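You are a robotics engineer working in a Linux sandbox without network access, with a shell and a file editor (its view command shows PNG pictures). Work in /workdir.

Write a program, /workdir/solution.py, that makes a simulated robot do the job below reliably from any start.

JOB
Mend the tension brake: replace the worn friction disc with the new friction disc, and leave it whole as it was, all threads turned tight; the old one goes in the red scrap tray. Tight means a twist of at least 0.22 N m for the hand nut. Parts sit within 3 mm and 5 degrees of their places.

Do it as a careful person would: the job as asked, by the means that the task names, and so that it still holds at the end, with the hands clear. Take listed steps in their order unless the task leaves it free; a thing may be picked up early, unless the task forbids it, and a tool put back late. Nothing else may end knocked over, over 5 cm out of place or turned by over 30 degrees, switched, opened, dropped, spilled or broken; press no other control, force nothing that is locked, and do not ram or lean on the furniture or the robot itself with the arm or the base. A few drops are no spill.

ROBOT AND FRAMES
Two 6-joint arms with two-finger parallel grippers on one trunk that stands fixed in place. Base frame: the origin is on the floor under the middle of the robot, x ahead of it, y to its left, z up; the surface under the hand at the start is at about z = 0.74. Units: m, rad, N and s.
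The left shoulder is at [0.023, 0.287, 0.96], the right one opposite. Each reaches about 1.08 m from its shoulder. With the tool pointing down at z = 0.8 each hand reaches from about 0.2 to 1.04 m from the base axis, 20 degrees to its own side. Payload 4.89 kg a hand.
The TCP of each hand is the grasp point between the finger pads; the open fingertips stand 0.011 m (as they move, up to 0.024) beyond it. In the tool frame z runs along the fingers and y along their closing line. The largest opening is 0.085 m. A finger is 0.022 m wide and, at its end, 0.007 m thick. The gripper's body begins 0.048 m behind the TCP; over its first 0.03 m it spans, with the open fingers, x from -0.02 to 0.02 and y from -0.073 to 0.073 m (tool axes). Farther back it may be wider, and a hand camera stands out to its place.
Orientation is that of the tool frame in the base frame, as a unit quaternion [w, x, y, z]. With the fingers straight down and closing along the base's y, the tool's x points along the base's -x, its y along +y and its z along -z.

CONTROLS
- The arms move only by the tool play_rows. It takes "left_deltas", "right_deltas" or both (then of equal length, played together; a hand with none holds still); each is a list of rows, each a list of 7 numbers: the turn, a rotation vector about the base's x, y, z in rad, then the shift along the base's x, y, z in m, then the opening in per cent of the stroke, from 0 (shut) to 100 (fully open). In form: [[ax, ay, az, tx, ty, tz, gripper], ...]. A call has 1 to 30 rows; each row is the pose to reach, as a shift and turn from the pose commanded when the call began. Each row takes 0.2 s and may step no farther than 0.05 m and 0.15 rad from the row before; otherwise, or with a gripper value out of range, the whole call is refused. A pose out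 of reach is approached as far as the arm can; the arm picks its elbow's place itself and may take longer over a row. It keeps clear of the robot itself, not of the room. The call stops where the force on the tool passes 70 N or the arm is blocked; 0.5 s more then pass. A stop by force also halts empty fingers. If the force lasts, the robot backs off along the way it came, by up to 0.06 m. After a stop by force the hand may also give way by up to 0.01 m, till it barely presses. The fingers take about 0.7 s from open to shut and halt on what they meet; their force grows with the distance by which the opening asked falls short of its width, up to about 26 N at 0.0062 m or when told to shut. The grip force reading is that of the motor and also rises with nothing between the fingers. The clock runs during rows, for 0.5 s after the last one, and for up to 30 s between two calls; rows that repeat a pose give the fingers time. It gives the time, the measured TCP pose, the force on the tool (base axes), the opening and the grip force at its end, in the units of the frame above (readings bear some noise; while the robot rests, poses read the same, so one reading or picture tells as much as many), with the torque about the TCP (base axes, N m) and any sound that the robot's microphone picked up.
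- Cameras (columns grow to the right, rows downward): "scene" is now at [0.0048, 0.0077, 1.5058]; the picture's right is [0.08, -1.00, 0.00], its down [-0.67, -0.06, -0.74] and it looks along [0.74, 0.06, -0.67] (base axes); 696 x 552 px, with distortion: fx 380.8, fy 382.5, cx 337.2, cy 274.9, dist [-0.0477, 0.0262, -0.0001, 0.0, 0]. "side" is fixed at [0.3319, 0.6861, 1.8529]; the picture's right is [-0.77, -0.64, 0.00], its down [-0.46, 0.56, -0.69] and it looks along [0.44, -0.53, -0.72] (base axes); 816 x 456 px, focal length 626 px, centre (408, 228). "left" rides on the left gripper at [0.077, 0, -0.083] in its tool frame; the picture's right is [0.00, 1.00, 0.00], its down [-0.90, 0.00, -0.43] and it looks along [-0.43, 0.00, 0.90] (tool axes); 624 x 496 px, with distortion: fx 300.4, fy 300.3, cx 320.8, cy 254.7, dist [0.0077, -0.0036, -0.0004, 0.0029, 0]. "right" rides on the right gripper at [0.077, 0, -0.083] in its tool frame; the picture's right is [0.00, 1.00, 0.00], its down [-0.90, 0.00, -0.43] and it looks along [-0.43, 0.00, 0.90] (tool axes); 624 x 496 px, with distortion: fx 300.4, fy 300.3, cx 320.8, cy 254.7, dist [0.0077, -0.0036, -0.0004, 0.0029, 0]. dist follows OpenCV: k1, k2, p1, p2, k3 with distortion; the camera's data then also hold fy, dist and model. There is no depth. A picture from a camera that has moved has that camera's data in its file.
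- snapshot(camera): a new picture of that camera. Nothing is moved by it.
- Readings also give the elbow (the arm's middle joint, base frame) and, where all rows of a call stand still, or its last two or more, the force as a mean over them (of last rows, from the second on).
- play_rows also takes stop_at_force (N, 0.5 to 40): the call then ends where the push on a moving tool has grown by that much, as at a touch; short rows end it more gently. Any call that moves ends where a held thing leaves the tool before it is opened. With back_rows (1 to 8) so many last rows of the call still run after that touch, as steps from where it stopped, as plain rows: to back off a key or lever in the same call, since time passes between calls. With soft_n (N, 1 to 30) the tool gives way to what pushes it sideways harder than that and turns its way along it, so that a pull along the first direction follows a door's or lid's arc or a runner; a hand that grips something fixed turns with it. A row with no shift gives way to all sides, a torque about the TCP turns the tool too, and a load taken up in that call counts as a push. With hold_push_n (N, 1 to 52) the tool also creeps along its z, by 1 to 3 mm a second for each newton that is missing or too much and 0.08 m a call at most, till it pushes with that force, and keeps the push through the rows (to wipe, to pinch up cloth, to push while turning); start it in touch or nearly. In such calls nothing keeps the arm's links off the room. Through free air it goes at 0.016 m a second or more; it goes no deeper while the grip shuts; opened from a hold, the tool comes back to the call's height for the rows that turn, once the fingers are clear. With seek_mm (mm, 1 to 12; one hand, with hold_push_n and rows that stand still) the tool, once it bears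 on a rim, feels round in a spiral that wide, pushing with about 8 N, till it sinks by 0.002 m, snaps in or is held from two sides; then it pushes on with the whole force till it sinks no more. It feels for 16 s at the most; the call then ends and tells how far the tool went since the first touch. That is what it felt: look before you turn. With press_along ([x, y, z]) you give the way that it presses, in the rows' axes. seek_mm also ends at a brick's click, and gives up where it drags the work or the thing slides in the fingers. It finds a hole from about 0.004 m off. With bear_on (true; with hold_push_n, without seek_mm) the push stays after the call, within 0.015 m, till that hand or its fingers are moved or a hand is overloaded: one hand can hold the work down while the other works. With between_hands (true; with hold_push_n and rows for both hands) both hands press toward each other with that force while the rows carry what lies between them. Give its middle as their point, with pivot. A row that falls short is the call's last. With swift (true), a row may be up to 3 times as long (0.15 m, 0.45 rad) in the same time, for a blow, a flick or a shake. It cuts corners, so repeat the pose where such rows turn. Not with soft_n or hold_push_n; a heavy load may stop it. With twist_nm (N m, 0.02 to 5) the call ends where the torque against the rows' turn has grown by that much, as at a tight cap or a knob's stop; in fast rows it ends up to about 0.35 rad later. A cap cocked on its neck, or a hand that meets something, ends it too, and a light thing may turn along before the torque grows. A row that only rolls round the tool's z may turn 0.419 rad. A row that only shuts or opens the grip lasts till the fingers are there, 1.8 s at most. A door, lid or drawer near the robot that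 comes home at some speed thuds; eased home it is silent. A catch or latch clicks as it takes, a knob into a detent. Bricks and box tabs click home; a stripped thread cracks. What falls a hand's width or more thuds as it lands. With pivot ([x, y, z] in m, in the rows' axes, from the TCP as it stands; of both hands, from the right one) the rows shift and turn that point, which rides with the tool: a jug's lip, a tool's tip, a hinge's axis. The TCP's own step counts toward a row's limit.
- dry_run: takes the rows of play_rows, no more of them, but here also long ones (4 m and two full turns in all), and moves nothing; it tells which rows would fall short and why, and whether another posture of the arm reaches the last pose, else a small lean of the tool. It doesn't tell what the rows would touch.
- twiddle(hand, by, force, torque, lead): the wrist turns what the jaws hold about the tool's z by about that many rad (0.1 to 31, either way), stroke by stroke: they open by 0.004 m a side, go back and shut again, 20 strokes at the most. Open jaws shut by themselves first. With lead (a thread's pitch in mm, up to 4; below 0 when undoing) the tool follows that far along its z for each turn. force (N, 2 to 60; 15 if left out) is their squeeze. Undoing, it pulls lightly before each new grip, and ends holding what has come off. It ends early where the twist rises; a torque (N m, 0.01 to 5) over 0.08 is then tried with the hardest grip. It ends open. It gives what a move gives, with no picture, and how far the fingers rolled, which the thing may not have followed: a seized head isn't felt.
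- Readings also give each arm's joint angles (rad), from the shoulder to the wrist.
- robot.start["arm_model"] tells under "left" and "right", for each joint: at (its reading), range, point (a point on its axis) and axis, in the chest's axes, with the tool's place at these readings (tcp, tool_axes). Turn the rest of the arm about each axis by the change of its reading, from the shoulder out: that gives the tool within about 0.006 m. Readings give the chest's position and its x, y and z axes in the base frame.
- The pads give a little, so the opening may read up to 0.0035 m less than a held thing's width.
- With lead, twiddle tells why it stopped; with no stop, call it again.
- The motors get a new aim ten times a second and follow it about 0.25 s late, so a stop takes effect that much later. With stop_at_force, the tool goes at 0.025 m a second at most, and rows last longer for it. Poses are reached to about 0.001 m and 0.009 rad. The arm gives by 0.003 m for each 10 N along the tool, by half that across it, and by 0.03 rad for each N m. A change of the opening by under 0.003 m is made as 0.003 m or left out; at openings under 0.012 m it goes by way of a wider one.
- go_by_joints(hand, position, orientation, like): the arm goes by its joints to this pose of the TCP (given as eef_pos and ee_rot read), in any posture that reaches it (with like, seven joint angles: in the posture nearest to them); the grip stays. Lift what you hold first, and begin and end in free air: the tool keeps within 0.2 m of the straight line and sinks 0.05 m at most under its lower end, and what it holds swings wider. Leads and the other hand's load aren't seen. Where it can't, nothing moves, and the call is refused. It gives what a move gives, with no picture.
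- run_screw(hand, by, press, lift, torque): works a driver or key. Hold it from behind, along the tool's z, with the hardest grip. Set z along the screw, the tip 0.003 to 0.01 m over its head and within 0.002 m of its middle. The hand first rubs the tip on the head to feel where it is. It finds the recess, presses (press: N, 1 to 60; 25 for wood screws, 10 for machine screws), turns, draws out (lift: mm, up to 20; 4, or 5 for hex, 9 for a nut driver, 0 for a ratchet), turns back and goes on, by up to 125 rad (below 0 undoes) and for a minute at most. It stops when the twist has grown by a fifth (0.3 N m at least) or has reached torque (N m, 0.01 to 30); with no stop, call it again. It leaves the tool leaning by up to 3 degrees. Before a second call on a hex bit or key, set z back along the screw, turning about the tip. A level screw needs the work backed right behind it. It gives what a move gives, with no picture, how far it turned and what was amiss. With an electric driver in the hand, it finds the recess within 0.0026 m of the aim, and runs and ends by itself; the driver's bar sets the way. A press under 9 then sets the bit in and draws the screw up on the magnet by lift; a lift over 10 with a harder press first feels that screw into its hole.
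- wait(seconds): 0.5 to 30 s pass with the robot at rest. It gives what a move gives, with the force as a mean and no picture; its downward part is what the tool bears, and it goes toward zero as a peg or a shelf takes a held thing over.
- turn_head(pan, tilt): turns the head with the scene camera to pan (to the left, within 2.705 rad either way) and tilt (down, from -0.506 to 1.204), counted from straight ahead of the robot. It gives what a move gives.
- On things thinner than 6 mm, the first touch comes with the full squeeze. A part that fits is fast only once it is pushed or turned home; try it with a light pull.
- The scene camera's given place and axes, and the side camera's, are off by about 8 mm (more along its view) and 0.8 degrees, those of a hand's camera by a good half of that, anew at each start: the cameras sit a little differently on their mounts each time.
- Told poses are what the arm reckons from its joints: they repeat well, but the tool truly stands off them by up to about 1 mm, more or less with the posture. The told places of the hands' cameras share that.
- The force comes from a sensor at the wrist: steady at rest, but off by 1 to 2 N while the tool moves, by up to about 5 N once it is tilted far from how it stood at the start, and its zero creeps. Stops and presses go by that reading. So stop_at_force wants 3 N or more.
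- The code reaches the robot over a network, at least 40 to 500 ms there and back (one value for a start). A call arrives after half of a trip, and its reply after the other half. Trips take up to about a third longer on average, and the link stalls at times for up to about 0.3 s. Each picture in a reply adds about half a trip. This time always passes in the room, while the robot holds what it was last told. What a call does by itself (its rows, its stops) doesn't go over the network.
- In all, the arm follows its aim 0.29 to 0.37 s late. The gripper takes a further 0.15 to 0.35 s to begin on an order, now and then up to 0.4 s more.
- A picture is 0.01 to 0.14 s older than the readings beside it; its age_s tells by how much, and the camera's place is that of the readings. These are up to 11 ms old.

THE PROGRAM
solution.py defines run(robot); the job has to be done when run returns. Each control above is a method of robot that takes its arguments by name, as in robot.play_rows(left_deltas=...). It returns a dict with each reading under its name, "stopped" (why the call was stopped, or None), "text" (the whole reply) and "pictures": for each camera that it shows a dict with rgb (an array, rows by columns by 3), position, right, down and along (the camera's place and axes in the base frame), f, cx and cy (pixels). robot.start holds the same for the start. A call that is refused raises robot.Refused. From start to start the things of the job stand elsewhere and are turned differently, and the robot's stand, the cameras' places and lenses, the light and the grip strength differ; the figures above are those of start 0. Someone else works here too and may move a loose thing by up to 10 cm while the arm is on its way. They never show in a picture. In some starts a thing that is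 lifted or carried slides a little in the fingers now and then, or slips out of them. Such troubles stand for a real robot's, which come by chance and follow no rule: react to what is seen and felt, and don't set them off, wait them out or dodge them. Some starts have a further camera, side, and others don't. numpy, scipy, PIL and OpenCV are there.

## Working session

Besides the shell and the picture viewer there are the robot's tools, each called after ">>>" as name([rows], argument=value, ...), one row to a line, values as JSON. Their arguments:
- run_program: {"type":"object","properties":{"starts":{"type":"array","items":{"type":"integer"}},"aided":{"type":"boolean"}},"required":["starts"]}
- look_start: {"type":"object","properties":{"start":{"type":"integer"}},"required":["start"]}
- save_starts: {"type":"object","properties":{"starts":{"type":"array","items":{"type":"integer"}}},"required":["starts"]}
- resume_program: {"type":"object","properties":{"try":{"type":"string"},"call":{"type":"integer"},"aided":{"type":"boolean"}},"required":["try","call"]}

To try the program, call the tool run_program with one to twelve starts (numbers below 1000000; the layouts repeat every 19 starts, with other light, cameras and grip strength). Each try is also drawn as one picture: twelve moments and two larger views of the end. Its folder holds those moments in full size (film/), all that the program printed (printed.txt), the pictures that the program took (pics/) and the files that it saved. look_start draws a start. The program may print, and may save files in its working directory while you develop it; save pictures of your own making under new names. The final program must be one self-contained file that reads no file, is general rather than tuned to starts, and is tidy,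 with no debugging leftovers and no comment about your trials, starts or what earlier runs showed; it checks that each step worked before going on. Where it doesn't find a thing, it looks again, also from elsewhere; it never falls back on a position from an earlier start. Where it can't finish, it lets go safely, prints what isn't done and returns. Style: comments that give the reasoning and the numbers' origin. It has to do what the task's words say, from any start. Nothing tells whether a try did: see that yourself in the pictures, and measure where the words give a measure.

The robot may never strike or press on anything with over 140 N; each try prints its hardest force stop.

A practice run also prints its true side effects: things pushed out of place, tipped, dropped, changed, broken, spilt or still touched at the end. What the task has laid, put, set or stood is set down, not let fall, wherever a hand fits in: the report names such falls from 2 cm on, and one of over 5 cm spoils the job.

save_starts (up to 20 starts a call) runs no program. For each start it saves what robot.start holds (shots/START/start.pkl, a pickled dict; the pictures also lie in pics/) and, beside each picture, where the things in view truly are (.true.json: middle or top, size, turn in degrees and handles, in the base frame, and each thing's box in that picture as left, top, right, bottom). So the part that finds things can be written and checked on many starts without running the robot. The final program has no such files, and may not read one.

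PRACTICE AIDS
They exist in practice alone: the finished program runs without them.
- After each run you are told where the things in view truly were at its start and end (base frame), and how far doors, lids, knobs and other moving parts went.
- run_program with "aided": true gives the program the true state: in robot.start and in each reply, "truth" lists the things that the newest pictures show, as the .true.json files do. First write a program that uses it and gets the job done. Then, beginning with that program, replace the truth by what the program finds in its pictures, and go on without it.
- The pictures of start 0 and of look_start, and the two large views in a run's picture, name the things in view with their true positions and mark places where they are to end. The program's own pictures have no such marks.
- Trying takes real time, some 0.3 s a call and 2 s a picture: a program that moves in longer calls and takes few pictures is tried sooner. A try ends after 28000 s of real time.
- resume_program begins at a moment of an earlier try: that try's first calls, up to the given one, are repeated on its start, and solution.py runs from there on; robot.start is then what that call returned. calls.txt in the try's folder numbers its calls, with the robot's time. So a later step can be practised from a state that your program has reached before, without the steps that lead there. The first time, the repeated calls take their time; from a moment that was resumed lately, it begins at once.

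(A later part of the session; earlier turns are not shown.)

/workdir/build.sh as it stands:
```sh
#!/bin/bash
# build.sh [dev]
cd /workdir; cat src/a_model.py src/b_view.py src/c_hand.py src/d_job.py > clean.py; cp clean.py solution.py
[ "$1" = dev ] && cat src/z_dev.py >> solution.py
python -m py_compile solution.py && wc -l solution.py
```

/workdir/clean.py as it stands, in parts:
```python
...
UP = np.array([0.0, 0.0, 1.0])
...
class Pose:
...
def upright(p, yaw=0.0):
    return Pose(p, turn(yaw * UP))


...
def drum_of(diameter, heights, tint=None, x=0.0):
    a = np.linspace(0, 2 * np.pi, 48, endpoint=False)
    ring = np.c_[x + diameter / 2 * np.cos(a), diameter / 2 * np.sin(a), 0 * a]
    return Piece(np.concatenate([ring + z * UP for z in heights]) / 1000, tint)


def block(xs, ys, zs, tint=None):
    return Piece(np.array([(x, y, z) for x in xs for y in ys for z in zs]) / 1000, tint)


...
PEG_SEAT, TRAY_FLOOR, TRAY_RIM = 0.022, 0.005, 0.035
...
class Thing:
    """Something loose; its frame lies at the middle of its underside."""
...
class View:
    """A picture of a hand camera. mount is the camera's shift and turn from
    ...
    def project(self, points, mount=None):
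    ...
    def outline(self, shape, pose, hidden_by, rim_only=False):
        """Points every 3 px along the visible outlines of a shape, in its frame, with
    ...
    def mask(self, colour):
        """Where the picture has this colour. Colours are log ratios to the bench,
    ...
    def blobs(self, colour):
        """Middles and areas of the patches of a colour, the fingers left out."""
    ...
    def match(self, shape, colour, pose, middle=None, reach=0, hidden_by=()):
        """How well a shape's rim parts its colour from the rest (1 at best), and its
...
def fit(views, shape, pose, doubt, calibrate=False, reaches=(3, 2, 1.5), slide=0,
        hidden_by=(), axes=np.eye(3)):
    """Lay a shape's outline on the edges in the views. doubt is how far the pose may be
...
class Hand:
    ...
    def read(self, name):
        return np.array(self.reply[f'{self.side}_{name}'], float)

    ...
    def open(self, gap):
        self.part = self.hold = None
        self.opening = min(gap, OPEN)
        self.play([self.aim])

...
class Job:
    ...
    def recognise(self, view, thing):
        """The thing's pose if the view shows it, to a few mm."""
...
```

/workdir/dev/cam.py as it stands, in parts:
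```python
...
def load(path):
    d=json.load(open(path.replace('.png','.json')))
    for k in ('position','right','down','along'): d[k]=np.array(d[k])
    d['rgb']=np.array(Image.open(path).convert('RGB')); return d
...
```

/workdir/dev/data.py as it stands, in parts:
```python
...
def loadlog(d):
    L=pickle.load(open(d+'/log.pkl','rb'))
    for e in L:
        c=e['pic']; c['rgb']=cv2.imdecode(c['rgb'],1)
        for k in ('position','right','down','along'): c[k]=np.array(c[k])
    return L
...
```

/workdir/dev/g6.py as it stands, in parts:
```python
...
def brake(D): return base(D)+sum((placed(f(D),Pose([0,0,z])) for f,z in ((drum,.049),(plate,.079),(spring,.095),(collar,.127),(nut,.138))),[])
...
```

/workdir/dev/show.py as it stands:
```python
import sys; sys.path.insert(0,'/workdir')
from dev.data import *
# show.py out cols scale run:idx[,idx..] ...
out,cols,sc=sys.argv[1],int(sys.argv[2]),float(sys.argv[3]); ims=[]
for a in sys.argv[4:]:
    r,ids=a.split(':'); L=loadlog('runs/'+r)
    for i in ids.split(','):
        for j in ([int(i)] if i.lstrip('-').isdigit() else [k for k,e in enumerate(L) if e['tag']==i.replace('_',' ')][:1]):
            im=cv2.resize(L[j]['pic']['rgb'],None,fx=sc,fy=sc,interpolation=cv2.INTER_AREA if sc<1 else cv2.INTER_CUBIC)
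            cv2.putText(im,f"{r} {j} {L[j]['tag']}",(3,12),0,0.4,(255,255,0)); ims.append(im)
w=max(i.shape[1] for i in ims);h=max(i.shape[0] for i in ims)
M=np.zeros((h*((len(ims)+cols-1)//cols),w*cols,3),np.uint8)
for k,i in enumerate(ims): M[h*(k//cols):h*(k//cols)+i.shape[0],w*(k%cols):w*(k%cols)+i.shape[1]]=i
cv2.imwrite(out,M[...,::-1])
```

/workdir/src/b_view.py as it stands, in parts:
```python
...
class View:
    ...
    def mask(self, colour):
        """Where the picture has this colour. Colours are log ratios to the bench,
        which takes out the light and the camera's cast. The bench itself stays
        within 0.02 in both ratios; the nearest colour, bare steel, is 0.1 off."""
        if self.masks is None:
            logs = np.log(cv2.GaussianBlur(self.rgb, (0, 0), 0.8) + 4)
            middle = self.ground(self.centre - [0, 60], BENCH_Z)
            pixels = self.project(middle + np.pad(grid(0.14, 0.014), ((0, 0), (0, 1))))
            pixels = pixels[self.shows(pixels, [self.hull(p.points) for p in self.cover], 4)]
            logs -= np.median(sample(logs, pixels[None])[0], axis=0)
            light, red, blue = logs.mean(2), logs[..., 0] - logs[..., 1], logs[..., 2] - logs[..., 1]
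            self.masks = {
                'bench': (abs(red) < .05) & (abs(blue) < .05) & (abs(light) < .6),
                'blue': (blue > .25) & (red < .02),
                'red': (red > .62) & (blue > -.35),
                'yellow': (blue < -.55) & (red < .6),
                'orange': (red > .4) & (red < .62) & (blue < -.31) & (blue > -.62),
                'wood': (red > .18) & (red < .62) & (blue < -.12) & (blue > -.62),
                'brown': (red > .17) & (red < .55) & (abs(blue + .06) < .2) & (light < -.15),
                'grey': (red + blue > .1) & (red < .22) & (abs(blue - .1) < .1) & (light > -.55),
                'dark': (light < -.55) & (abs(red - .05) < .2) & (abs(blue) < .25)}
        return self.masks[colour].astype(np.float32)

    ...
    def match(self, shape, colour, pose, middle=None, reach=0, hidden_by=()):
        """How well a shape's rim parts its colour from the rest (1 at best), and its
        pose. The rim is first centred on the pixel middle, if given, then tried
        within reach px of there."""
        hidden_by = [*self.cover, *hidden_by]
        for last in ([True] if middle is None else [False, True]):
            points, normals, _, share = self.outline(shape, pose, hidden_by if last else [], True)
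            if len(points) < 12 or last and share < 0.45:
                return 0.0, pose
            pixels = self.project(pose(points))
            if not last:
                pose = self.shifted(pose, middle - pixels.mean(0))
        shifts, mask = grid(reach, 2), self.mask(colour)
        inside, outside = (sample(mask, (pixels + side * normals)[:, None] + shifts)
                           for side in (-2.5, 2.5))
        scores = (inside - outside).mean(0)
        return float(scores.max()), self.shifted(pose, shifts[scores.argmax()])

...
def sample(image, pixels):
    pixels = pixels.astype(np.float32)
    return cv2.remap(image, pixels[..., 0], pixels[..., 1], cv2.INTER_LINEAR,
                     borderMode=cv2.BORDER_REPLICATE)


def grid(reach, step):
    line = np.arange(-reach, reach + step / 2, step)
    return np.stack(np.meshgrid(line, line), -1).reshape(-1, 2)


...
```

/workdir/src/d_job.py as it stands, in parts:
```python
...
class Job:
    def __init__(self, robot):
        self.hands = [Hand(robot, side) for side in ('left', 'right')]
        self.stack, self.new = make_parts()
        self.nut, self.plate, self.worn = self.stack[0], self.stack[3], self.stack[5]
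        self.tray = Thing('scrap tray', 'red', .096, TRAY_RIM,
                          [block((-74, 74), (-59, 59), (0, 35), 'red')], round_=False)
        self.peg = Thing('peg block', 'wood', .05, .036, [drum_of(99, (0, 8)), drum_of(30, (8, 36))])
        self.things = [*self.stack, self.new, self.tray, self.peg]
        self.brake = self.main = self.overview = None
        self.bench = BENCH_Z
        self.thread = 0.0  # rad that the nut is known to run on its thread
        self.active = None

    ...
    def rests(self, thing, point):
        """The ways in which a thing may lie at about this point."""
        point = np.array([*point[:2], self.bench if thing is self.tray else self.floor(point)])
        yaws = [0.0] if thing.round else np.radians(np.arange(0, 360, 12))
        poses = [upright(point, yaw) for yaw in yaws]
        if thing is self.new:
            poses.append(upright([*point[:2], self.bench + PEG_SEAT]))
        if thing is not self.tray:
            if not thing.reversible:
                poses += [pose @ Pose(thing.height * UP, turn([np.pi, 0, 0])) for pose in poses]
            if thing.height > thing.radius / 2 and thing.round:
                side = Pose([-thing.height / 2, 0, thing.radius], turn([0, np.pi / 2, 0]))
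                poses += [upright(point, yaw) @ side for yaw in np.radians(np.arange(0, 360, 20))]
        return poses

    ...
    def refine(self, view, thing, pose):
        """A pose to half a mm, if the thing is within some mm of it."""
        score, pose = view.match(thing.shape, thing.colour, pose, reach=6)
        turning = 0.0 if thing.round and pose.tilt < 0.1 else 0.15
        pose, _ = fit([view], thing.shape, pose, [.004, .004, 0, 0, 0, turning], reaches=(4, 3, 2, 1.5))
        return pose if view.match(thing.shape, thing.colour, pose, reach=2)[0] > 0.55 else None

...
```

>>> run_program(starts=[0,2], aided=true)

```text
start 0: the program ran to its end; ended at 74 s after 37 calls; force stops 0; side effects: none; picture: runs/015_start0/film.png
truly, at the start (base frame, m): new friction disc middle [0.903, 0.238, 0.766], turned 31.0 degrees; brake drum middle [0.78, -0.05, 0.804], turned -90.0 degrees; pressure plate middle [0.78, -0.074, 0.827], turned -90.0 degrees; brake spring middle [0.78, -0.05, 0.851], turned -90.0 degrees; thrust collar middle [0.78, -0.05, 0.872], turned -90.0 degrees; hand nut middle [0.78, -0.05, 0.889], turned -90.0 degrees; red scrap tray top [0.87, -0.35, 0.745], turned -90.0 degrees
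truly, at the end (base frame, m): new friction disc middle [0.903, 0.238, 0.766], turned 31.0 degrees; brake drum middle [0.78, -0.05, 0.804], turned -90.0 degrees; pressure plate middle [0.78, -0.074, 0.827], turned -90.0 degrees; brake spring middle [0.78, -0.05, 0.851], turned -90.0 degrees; thrust collar middle [0.78, -0.05, 0.872], turned -90.0 degrees; hand nut middle [0.78, -0.05, 0.889], turned -90.0 degrees; red scrap tray top [0.87, -0.35, 0.745], turned -90.0 degrees
stopped: the scrap tray was not found
not done: find the tray and the new disc; take the hand nut off; take the thrust collar off; take the brake spring off; take the pressure plate off; take the brake drum off; put the worn disc in the scrap tray; fit the new disc; fit the brake drum; fit the pressure plate; fit the brake spring; fit the thrust collar; fit the hand nut

start 2: the program ran to its end; ended at 84 s after 41 calls; force stops 0; side effects: none; picture: runs/015_start2/film.png
truly, at the start (base frame, m): new friction disc middle [0.848, 0.423, 0.766], turned 28.0 degrees; brake drum middle [0.88, 0.15, 0.804], turned -90.0 degrees; pressure plate middle [0.88, 0.126, 0.827], turned -90.0 degrees; brake spring middle [0.88, 0.15, 0.851], turned -90.0 degrees; thrust collar middle [0.88, 0.15, 0.872], turned -90.0 degrees; hand nut middle [0.88, 0.15, 0.889], turned -90.0 degrees; red scrap tray top [0.97, -0.15, 0.745], turned -90.0 degrees; disc peg middle [0.848, 0.423, 0.758], turned -62.0 degrees
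truly, at the end (base frame, m): new friction disc middle [0.848, 0.423, 0.766], turned 28.0 degrees; brake drum middle [0.88, 0.15, 0.804], turned -90.0 degrees; pressure plate middle [0.88, 0.126, 0.827], turned -90.0 degrees; brake spring middle [0.88, 0.15, 0.851], turned -90.0 degrees; thrust collar middle [0.88, 0.15, 0.872], turned -90.0 degrees; hand nut middle [0.88, 0.15, 0.889], turned -90.0 degrees; red scrap tray top [0.97, -0.15, 0.745], turned -90.0 degrees
stopped: the scrap tray was not found
not done: find the tray and the new disc; take the hand nut off; take the thrust collar off; take the brake spring off; take the pressure plate off; take the brake drum off; put the worn disc in the scrap tray; fit the new disc; fit the brake drum; fit the pressure plate; fit the brake spring; fit the thrust collar; fit the hand nut
```

```bash
cd /workdir && cut -c1-200 runs/015_start0/trace.txt | head -40; python dev/show.py v/a.png 4 0.55 015_start0:0,1,2,3,4,5,6,7
```

```text
1 2.9 r find_brake/look_at/use/travel/move [ 449.6 -524.6 1069.7] f [0.4, -0.3, 0.2] tz -0.01 gap 0.0852  
2 5.4 l find_brake/look_at/travel/move [ 696.1   50.  1035.7] f [-0.1, -0.2, -0.1] tz -0.02 gap 0.0852  
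3 5.4 l find_brake/look_at/look [ 696.1   50.  1035.7] f [-0.1, -0.2, -0.1] tz -0.02 gap 0.0852  
4 9.1 l find_brake/look_at/travel/move [ 623.3  -50.6 1040.2] f [0.3, 1.2, 0.1] tz -0.01 gap 0.0852  
5 9.1 l find_brake/look_at/look [ 623.3  -50.6 1040.2] f [0.3, 1.2, 0.1] tz -0.01 gap 0.0852  
6 11.8 l find_brake/look_at/travel/move [681.  -50.7 933.9] f [-0.3, -0.7, -0.3] tz 0.08 gap 0.0852  
7 11.8 l find_brake/look_at/look [681.  -50.7 933.9] f [-0.3, -0.7, -0.3] tz 0.08 gap 0.0852  
8 14.6 l find_brake/look_at/travel/move [774.3 -50.5 938.3] f [-0.3, -0.3, -0.3] tz 0.0 gap 0.0852  
9 14.6 l find_brake/look_at/look [774.3 -50.5 938.3] f [-0.3, -0.3, -0.3] tz 0.0 gap 0.0852  
10 20.8 l find_supplies/locate/look_at/use/travel/move [ 449.7  525.5 1069.4] f [0.3, -0.9, -0.4] tz -0.01 gap 0.0852  
11 24.1 r find_supplies/locate/look_at/travel/move [ 702.2 -300.2  981.5] f [0.3, -0.4, 0.7] tz 0.0 gap 0.0852  
12 24.1 r find_supplies/locate/look_at/look [ 702.2 -300.2  981.5] f [0.3, -0.4, 0.7] tz 0.0 gap 0.0852  
13 26.5 r find_supplies/locate/look_at/travel/move [ 742.2 -350.5  981.5] f [0.2, -0.4, 0.1] tz 0.0 gap 0.0852  
14 26.5 r find_supplies/locate/look_at/look [ 742.2 -350.5  981.5] f [0.2, -0.4, 0.1] tz 0.0 gap 0.0852  
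15 29.7 r find_supplies/locate/look_at/travel/move [ 502.1 -350.6  981.4] f [0.6, 0.3, 0.3] tz 0.0 gap 0.0852  
16 29.7 r find_supplies/locate/look_at/look [ 502.1 -350.6  981.4] f [0.6, 0.3, 0.3] tz 0.0 gap 0.0852  
17 33.6 r find_supplies/locate/look_at/travel/move [ 830.3 -350.8  944.6] f [0.5, -0.1, 0.6] tz 0.0 gap 0.0852  
18 33.6 r find_supplies/locate/look_at/look [ 830.3 -350.8  944.6] f [0.5, -0.1, 0.6] tz 0.0 gap 0.0852  
19 37.2 r find_supplies/locate/look_at/travel/move [741.7 -50.5 981.2] f [0.4, -0.4, 0.6] tz 0.0 gap 0.0852  
20 37.2 r find_supplies/locate/look_at/look [741.7 -50.5 981.2] f [0.4, -0.4, 0.6] tz 0.0 gap 0.0852  
21 42.3 r find_supplies/locate/look_at/travel/move [ 742.  -600.6  981.6] f [0.7, 0.5, 0.4] tz -0.01 gap 0.0852  
22 42.3 r find_supplies/locate/look_at/look [ 742.  -600.6  981.6] f [0.7, 0.5, 0.4] tz -0.01 gap 0.0852  
23 47.7 r find_supplies/locate/look_at/travel/move [501.9 -50.3 981.5] f [0.9, 0.4, 0.7] tz 0.0 gap 0.0852  
24 47.7 r find_supplies/locate/look_at/look [501.9 -50.3 981.5] f [0.9, 0.4, 0.7] tz 0.0 gap 0.0852  
25 52.7 r find_supplies/locate/look_at/travel/move [ 501.9 -600.8  981.4] f [0.3, -0.5, 0.4] tz -0.01 gap 0.0852  
26 52.7 r find_supplies/locate/look_at/look [ 501.9 -600.8  981.4] f [0.3, -0.5, 0.4] tz -0.01 gap 0.0852  
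27 55.6 r find_supplies/locate/look_at/use/travel/move [ 450.  -525.1 1070.5] f [0.8, -0.2, 0.7] tz -0.01 gap 0.0852  
28 59.4 l find_supplies/locate/look_at/travel/move [742.3 249.2 981.1] f [-0.2, 0.8, -0.1] tz -0.02 gap 0.0852  
29 59.4 l find_supplies/locate/look_at/look [742.3 249.2 981.1] f [-0.2, 0.8, -0.1] tz -0.02 gap 0.0852  
30 62.6 l find_supplies/locate/look_at/travel/move [502.1 249.6 981.2] f [1.2, 0.8, -0.1] tz 0.0 gap 0.0852  
31 62.6 l find_supplies/locate/look_at/look [502.1 249.6 981.2] f [1.2, 0.8, -0.1] tz 0.0 gap 0.0852  
32 66.3 l find_supplies/locate/look_at/travel/move [742.5 499.8 981.2] f [-0.3, -0.2, -0.6] tz -0.01 gap 0.0852  
33 66.3 l find_supplies/locate/look_at/look [742.5 499.8 981.2] f [-0.3, -0.2, -0.6] tz -0.01 gap 0.0852  
34 69.5 l find_supplies/locate/look_at/travel/move [502.4 500.3 980.9] f [0.5, 0.2, -0.6] tz -0.02 gap 0.0852  
35 69.5 l find_supplies/locate/look_at/look [502.4 500.3 980.9] f [0.5, 0.2, -0.6] tz -0.02 gap 0.0852  
36 72.1 l withdraw/travel/move [ 450.2  525.4 1069.8] f [0.4, 0.4, -0.6] tz -0.02 gap 0.0852  
37 73.4 r withdraw/travel/move [ 449.7 -524.6 1070.1] f [0.3, -0.2, 0.4] tz 0.0 gap 0.0852  
```

View /workdir/v/a.png

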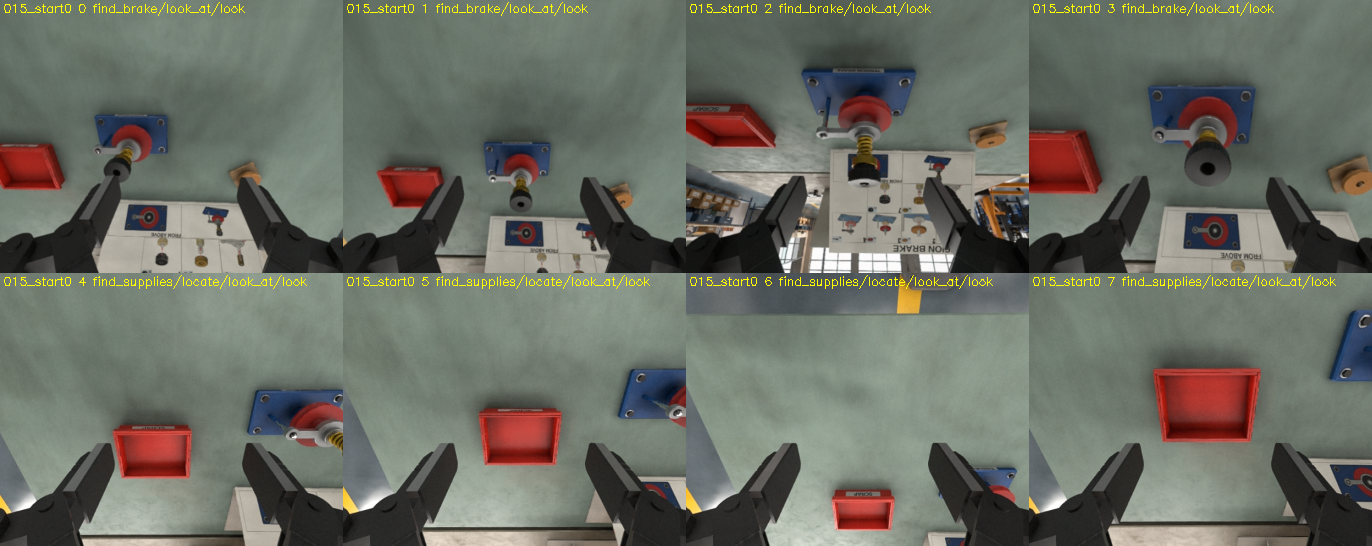

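```bash
cd /workdir && cat > dev/off.py <<'E'
import sys,time,pickle; sys.path.insert(0,'/workdir')
from clean import *; from dev.data import *
np.set_printoptions(precision=1,suppress=True,linewidth=170)
class FR: start=pickle.load(open('/workdir/shots/0/start.pkl','rb'))
def view(e,mount=None):
    m=e['mount'] if mount is None else mount
    v=View(e['pic'],Pose(e['p'],e['R']),e['gap'],np.zeros(6) if m is None else m)
    if m is None: fit([v],[],Pose(),np.zeros(6),True,(8,6,5,4,3,2,2),slide=50)
    return v
def job(e):
    J=Job(FR)
    if e['brake']: J.brake=Pose(*e['brake']); J.bench=J.brake.p[2]
    for t in J.things:
        if t.name in e['things']: t.pose=Pose(*e['things'][t.name])
    return J
def part(J,n): return [t for t in J.things if n in t.name][0]
def draw(v,e,items,sc=2,crop=None):
    im=cv2.resize(e['pic']['rgb'],None,fx=sc,fy=sc,interpolation=cv2.INTER_CUBIC); P=[]
    for shape,pose,col in items:
        pts=v.project(pose(v.outline(shape,pose,[])[0])); P.append(pts)
        for q in pts: cv2.circle(im,tuple(np.rint((q+.5)*sc-.5).astype(int)),1,col,-1)
    if crop:
        c=np.clip((np.concatenate(P).mean(0)*sc).astype(int),crop*sc,np.array(im.shape[1::-1])-crop*sc); im=im[c[1]-crop*sc:c[1]+crop*sc,c[0]-crop*sc:c[0]+crop*sc]
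    return im
def tile(ims,cols,out='/workdir/v/a.png'):
    w=max(i.shape[1] for i in ims);h=max(i.shape[0] for i in ims)
    M=np.zeros((h*((len(ims)+cols-1)//cols),w*cols,3),np.uint8)
    for k,i in enumerate(ims): M[h*(k//cols):h*(k//cols)+i.shape[0],w*(k%cols):w*(k%cols)+i.shape[1]]=i
    cv2.imwrite(out,M[...,::-1])
E
cat > dev/t2.py <<'E'
from off import *
L=loadlog('runs/015_start0'); ims=[]
for i in (4,5,7):
    e=L[i]; v=view(e); J=job(e); th=J.tray
    p=J.recognise(v,th); print(i,v.mount*1e3,p and (p.p,p.yaw), [(m,a) for m,a in v.blobs('red')])
    tp=upright([.87,-.35,.74],-np.pi/2)
    print(v.match(th.shape,'red',tp,reach=8))
    ims.append(draw(v,e,[(th.shape,tp,(0,255,0))],2,110)); 
    ims.append(np.repeat((v.mask('red')*255).astype(np.uint8)[:440,100:540,None],3,2))
tile(ims,3)
E
python dev/t2.py
```

```text
4 [-1.8  5.8  3.3  2.2  3.1 -0.1] None [(array([557.6, 307.9]), 235.5), (array([278.2, 323.9]), 11418.5), (array([576.7, 259.6]), 2936.5)]
(0.5965077877044678, <clean.Pose object at 0x7f007cf3ba10>)
5 [-1.8  5.8  3.3  2.2  3.1 -0.1] None [(array([613.9, 269.5]), 207.5), (array([322.2, 295.9]), 13629.0), (array([612.2, 226.6]), 668.0)]
(0.6665530800819397, <clean.Pose object at 0x7f007cf3bfb0>)
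7 [-1.8  5.8  3.3  2.2  3.1 -0.1] None [(array([609.8, 359.9]), 235.0), (array([322.9, 236.1]), 23310.0)]
(0.6584230065345764, <clean.Pose object at 0x7f007d74a750>)
```

View /workdir/v/a.png

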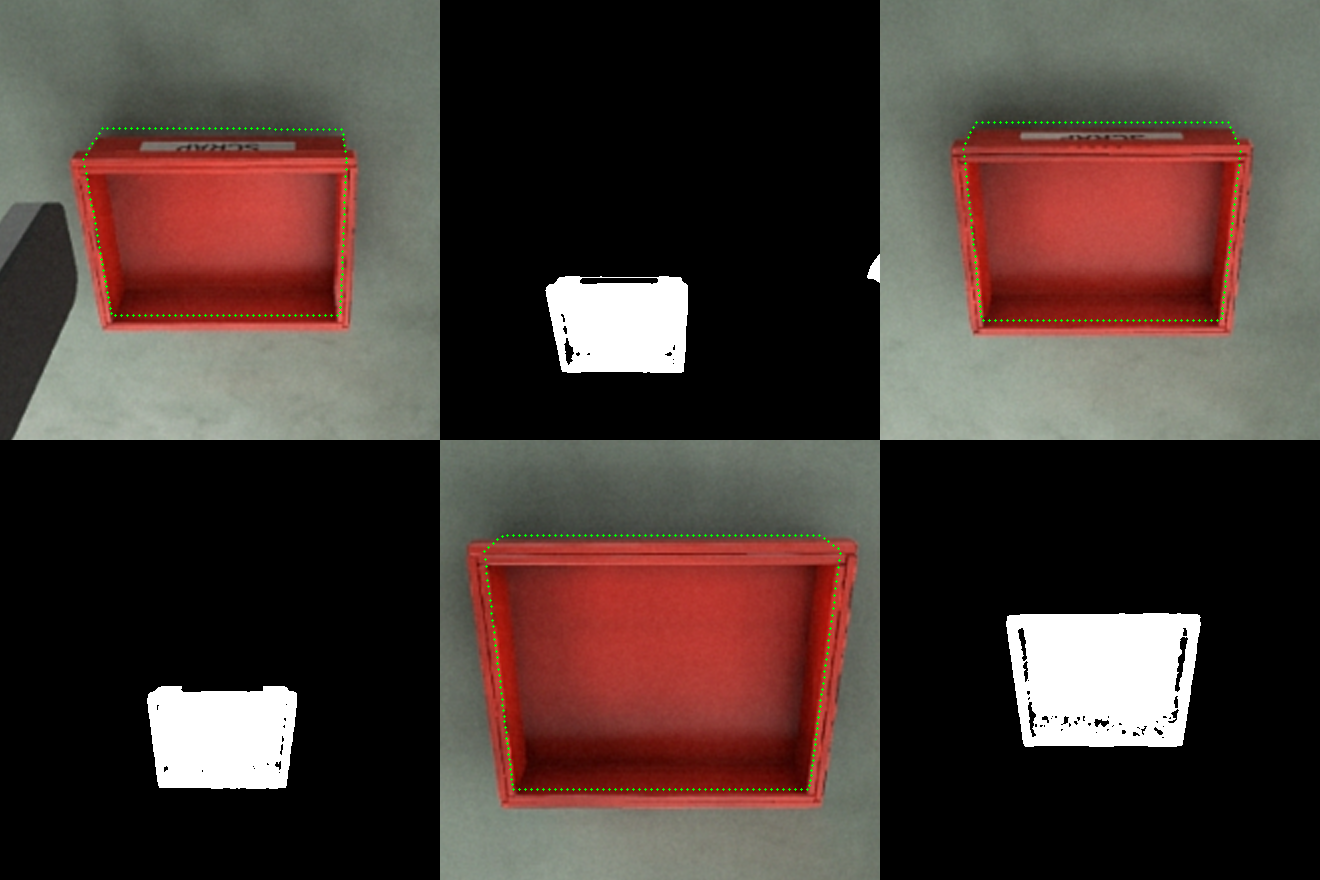

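```bash
cd /workdir && cat > dev/t3.py <<'E'
from off import *
import json
L=loadlog('runs/015_start0'); print([e['truth'].get('scrap tray') for e in L if 'scrap tray' in e['truth']][:1]); print([e['truth'].get('disc peg') for e in L if 'disc peg' in e['truth']][:1])
V=[view(L[i]) for i in (1,4,5,6,7)]
tp=upright([.87,-.35,.74],-np.pi/2)
res=[]
for a in (77,78,79,80,81,82):
  for b in (62,63,64,65,66,67):
    for h in (33,35,37):
      sh=[block((-75,75),(-60,60),(0,h-3),'red'),block((-a,a),(-b,b),(h-4,h),'red')]
      res.append((np.mean([v.match(sh,'red',tp,reach=2)[0] for v in V]),a,b,h))
print(sorted(res)[-6:])
_,a,b,h=max(res); sh=[block((-75,75),(-60,60),(0,h-3),'red'),block((-a,a),(-b,b),(h-4,h),'red')]
tile([draw(v,L[i],[(sh,tp,(0,255,0))],2,110) for v,i in zip(V,(1,4,5,6,7))][1:4],3)
E
python dev/t3.py
```

```text
[{'name': 'scrap tray', 'centre': [0.87, -0.35, 0.757], 'size': [0.15, 0.12, 0.035], 'yaw': -90.0, 'tilt': 0, 'foot_top_z': [0.74, 0.775]}]
[{'name': 'disc peg', 'centre': [0.903, 0.238, 0.758], 'size': [0.07, 0.07, 0.036], 'yaw': -59.0, 'tilt': 0, 'foot_top_z': [0.74, 0.776]}]
[(np.float64(0.7375588774681091), 80, 64, 37), (np.float64(0.7404641270637512), 80, 65, 35), (np.float64(0.7447206616401673), 79, 63, 37), (np.float64(0.7458118557929992), 79, 65, 37), (np.float64(0.7478615880012512), 79, 65, 35), (np.float64(0.7536380290985107), 79, 64, 37)]
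```

View /workdir/v/a.png

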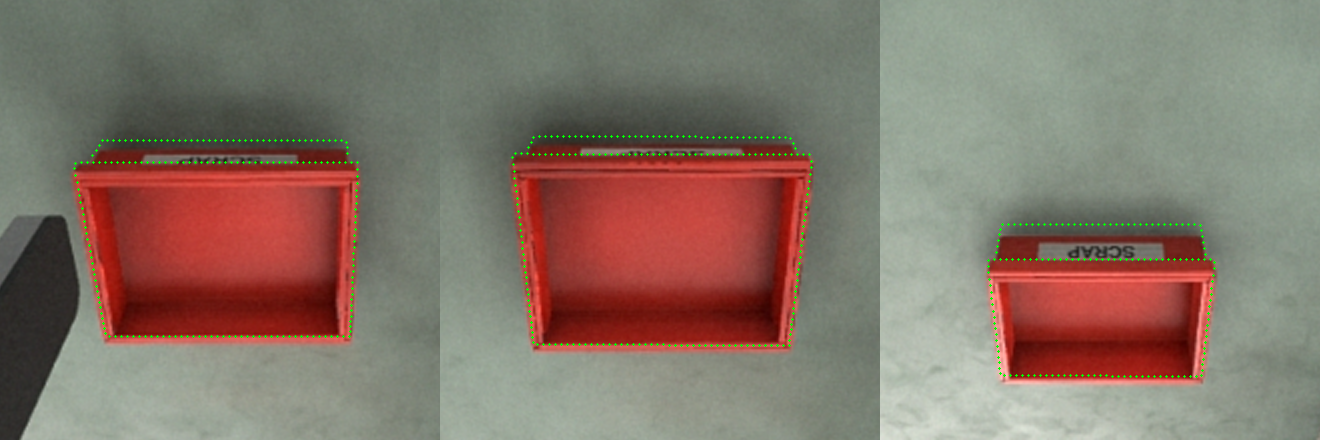

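```bash
cd /workdir && python - <<'E'
s=open('src/b_view.py').read()
s=s.replace("'red': (red > .62) & (blue > -.35),","'red': (red > .62) & (red + blue > .3),")
s=s.replace("""        shifts, mask = grid(reach, 2), self.mask(colour)
        inside, outside = (sample(mask, (pixels + side * normals)[:, None] + shifts)
                           for side in (-2.5, 2.5))
""","""        shifts, mask, margin = grid(reach, 2), self.mask(colour), max(2.5, len(points) / 40)
        inside, outside = (sample(mask, (pixels + side * normals)[:, None] + shifts)
                           for side in (-margin, margin))
""")
open('src/b_view.py','w').write(s)
s=open('src/d_job.py').read()
s=s.replace("""        self.tray = Thing('scrap tray', 'red', .096, TRAY_RIM,
                          [block((-74, 74), (-59, 59), (0, 35), 'red')], round_=False)
        self.peg = Thing('peg block', 'wood', .05, .036, [drum_of(99, (0, 8)), drum_of(30, (8, 36))])
""","""        self.tray = Thing('scrap tray', 'red', .096, TRAY_RIM,
                          [block((-73, 73), (-57, 57), (4, 31), 'red'),
                           block((-79.5, 79.5), (-64.5, 64.5), (31, 35), 'red')], round_=False)
        self.peg = Thing('peg block', 'wood', .05, .036, [drum_of(99, (0, 8)), drum_of(30, (8, 36))])
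""")
s=s.replace("yaws = [0.0] if thing.round else np.radians(np.arange(0, 360, 12))\n        poses","yaws = [0.0] if thing.round else np.radians(np.arange(0, 360, 6))\n        poses")
open('src/d_job.py','w').write(s)
E
./build.sh dev; cat > dev/t2.py <<'E'
from off import *
for r in (0,2):
  L=loadlog(f'runs/015_start{r}'); ims=[]
  for i,e in enumerate(L):
    if not e['brake']: continue
    v=view(e); J=job(e)
    for th,n in((J.tray,'scrap tray'),(J.new,'new friction disc')):
        p=J.recognise(v,th); q=p and J.refine(v,th,p); t=e['truth'].get(n)
        if p or t: print(r,i,th.name,*[x and ((x(th.height/2*UP)-(t['centre'] if t else 0))*1e3,round(np.degrees(x.yaw)),round(v.match(th.shape,th.colour,x,reach=2)[0],2)) for x in (p,q)])
E
python dev/t2.py
```

```text
1191 solution.py
0 1 new disc None None
0 2 scrap tray (array([-30.5,  -4.6,   0.5]), 6, 0.51) None
0 2 new disc None None
0 3 scrap tray None None
0 3 new disc (array([ 16.6,  21.4, -21.5]), 0, 0.93) (array([ 17.3,  19.6, -21.5]), 0, 0.93)
0 4 scrap tray (array([ 5.6, -0.9, -0.1]), 90, 0.73) (array([ 8.8,  1. , -0.1]), 90, 0.76)
0 4 new disc None None
0 5 scrap tray (array([ 3.2, -0. , -0.1]), 90, 0.97) (array([ 7.5,  1.7, -0.1]), 90, 0.97)
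0 5 new disc None None
0 6 scrap tray (array([ 7.3,  1.2, -0.1]), 90, 0.77) (array([ 4.5,  2.2, -0.1]), 90, 0.87)
0 6 new disc None None
0 7 scrap tray (array([ 4.1, -0. , -0.1]), 90, 1.0) (array([ 2.3,  2. , -0.1]), 90, 1.0)
0 7 new disc None None
0 8 scrap tray None None
0 8 new disc (array([ 24.9,  31.8, -22.1]), 0, 0.86) (array([ 26.3,  34. , -22.1]), 0, 0.89)
0 9 scrap tray None None
0 9 new disc None None
0 10 new disc None None
0 11 new disc None None
0 12 new disc (array([-2.5, -0.2, -0.1]), 0, 1.0) (array([-0.3, -0.4, -0.1]), 0, 1.0)
0 13 new disc (array([-3.6, -1.5, -0.1]), 0, 0.96) (array([ 0.3, -0.8, -0.1]), 0, 0.92)
0 14 new disc (array([-3.9,  3. , -0.1]), 0, 0.99) (array([ 0.2,  0. , -0.1]), 0, 0.98)
0 15 new disc None None
2 1 new disc (array([ 11.2,  13.7, -21.5]), 0, 1.0) (array([ 13.2,  18.2, -21.5]), 0, 0.96)
2 2 scrap tray None None
2 2 new disc None None
2 3 scrap tray None None
2 3 new disc None None
2 4 scrap tray (array([-8.7,  1.5,  1. ]), 90, 0.93) (array([-6. ,  1.6,  1. ]), 90, 0.93)
2 4 new disc None None
2 5 scrap tray (array([-0. ,  0.2,  1. ]), 90, 0.98) (array([-2. ,  0.7,  1. ]), 90, 0.97)
2 5 new disc None None
2 6 scrap tray (array([-10.5,   0.7,   1. ]), 90, 0.94) (array([-7.9,  0.5,  1. ]), 90, 0.93)
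2 6 new disc None None
2 7 scrap tray (array([1.5, 0.5, 1. ]), 90, 0.98) (array([-1.9,  1.2,  1. ]), 90, 0.97)
2 7 new disc None None
2 8 scrap tray None None
2 8 new disc (array([  6.1,  16.3, -21. ]), 0, 0.93) (array([  9.2,  18.5, -21. ]), 0, 0.87)
2 9 scrap tray None None
2 9 new disc None None
2 10 new disc None None
2 11 new disc None None
2 12 new disc (array([0.4, 0.5, 1. ]), 0, 1.0) (array([ 1.7, -0.4,  1. ]), 0, 0.99)
2 13 new disc (array([ 19.5,  -1.8, -21. ]), 0, 1.0) (array([ 26.,  -1., -21.]), 0, 0.82)
2 14 new disc (array([0.1, 5. , 1. ]), 0, 0.98) (array([1. , 1.1, 1. ]), 0, 0.98)
2 15 new disc None None
```

>>> run_program(starts=[0,2,3,5], aided=true)

```text
start 0: the program ran to its end; ended at 383 s after 139 calls; force stops 0; side effects: none; picture: runs/016_start0/film.png
truly, at the start (base frame, m): new friction disc middle [0.903, 0.238, 0.766], turned 31.0 degrees; brake drum middle [0.78, -0.05, 0.804], turned -90.0 degrees; pressure plate middle [0.78, -0.074, 0.827], turned -90.0 degrees; brake spring middle [0.78, -0.05, 0.851], turned -90.0 degrees; thrust collar middle [0.78, -0.05, 0.872], turned -90.0 degrees; hand nut middle [0.78, -0.05, 0.889], turned -90.0 degrees; red scrap tray top [0.87, -0.35, 0.745], turned -90.0 degrees
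truly, at the end (base frame, m): new friction disc middle [0.78, -0.05, 0.784], turned 31.0 degrees; brake drum middle [0.646, -0.245, 0.755], turned -90.0 degrees; pressure plate middle [0.541, -0.029, 0.748], turned -90.0 degrees; brake spring middle [0.615, -0.14, 0.756], turned -90.0 degrees; thrust collar middle [0.661, 0.055, 0.745], turned -90.0 degrees; hand nut middle [0.631, -0.05, 0.751], turned -161.0 degrees; worn friction disc middle [0.87, -0.35, 0.749], turned -87.0 degrees; red scrap tray top [0.87, -0.35, 0.745], turned -90.0 degrees
the brake drum is no longer where it was; trying again
stopped: the brake drum has fallen over
not done: fit the brake drum; fit the pressure plate; fit the brake spring; fit the thrust collar; fit the hand nut

start 2: the program ran to its end; ended at 551 s after 248 calls; force stops 0; side effects: none; picture: runs/016_start2/film.png
truly, at the start (base frame, m): new friction disc middle [0.848, 0.423, 0.766], turned 28.0 degrees; brake drum middle [0.88, 0.15, 0.804], turned -90.0 degrees; pressure plate middle [0.88, 0.126, 0.827], turned -90.0 degrees; brake spring middle [0.88, 0.15, 0.851], turned -90.0 degrees; thrust collar middle [0.88, 0.15, 0.872], turned -90.0 degrees; hand nut middle [0.88, 0.15, 0.889], turned -90.0 degrees; red scrap tray top [0.97, -0.15, 0.745], turned -90.0 degrees; disc peg middle [0.848, 0.423, 0.758], turned -62.0 degrees
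truly, at the end (base frame, m): new friction disc middle [0.88, 0.15, 0.784], turned 28.0 degrees; brake drum middle [0.88, 0.15, 0.804], turned -89.0 degrees; pressure plate middle [0.88, 0.126, 0.827], turned -90.0 degrees; brake spring middle [0.88, 0.15, 0.851], turned -90.0 degrees; thrust collar middle [0.88, 0.15, 0.872], turned -91.0 degrees; hand nut middle [1.026, 0.194, 0.751], turned 152.0 degrees; worn friction disc middle [0.966, -0.152, 0.749], turned -90.0 degrees; red scrap tray top [0.97, -0.15, 0.745], turned -90.0 degrees
the pressure plate slipped out of the fingers; trying again
the fingers shut to 0 mm, not on the hand nut; trying again
stopped: the hand nut has fallen over
not done: fit the hand nut

start 3: the program ran to its end; ended at 548 s after 231 calls; force stops 0; side effects: none; picture: runs/016_start3/film.png
truly, at the start (base frame, m): new friction disc middle [0.755, 0.201, 0.766], turned -16.0 degrees; brake drum middle [0.78, 0.05, 0.804], turned -90.0 degrees; pressure plate middle [0.78, 0.026, 0.827], turned -90.0 degrees; brake spring middle [0.78, 0.05, 0.851], turned -90.0 degrees; thrust collar middle [0.78, 0.05, 0.872], turned -90.0 degrees; hand nut middle [0.78, 0.05, 0.889], turned -90.0 degrees; red scrap tray top [0.87, -0.25, 0.745], turned -90.0 degrees; disc peg middle [0.755, 0.201, 0.758], turned -106.0 degrees
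truly, at the end (base frame, m): new friction disc middle [0.78, 0.05, 0.784], turned -17.0 degrees; brake drum middle [0.78, 0.05, 0.804], turned -90.0 degrees; pressure plate middle [0.78, 0.026, 0.827], turned -89.0 degrees; brake spring middle [0.78, 0.05, 0.851], turned -90.0 degrees; thrust collar middle [0.78, 0.05, 0.872], turned -90.0 degrees; hand nut middle [0.78, 0.05, 0.889], turned 122.0 degrees; worn friction disc middle [0.865, -0.247, 0.749], turned -90.0 degrees; red scrap tray top [0.87, -0.25, 0.745], turned -90.0 degrees
hand nut tightened to 0.36 N m
done: the new disc is in, the brake is closed, the worn disc is in the tray

start 5: the program ran to its end; ended at 597 s after 236 calls; force stops 0; side effects: none; picture: runs/016_start5/film.png
truly, at the start (base frame, m): new friction disc middle [0.78, 0.164, 0.766], turned 36.0 degrees; brake drum middle [0.78, 0.0, 0.804], turned -90.0 degrees; pressure plate middle [0.78, -0.024, 0.827], turned -90.0 degrees; brake spring middle [0.78, 0.0, 0.851], turned -90.0 degrees; thrust collar middle [0.78, 0.0, 0.872], turned -90.0 degrees; hand nut middle [0.78, 0.0, 0.889], turned -90.0 degrees; red scrap tray top [0.87, -0.3, 0.745], turned -90.0 degrees
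truly, at the end (base frame, m): new friction disc middle [0.78, 0.0, 0.784], turned 36.0 degrees; brake drum middle [0.78, 0.0, 0.804], turned -90.0 degrees; pressure plate middle [0.78, -0.024, 0.827], turned -90.0 degrees; brake spring middle [0.78, -0.001, 0.851], turned -90.0 degrees; thrust collar middle [0.78, 0.0, 0.872], turned -90.0 degrees; hand nut middle [0.78, 0.0, 0.889], turned -177.0 degrees; worn friction disc middle [0.87, -0.3, 0.749], turned -90.0 degrees; red scrap tray top [0.87, -0.3, 0.745], turned -90.0 degrees
hand nut tightened to 0.39 N m
done: the new disc is in, the brake is closed, the worn disc is in the tray
```

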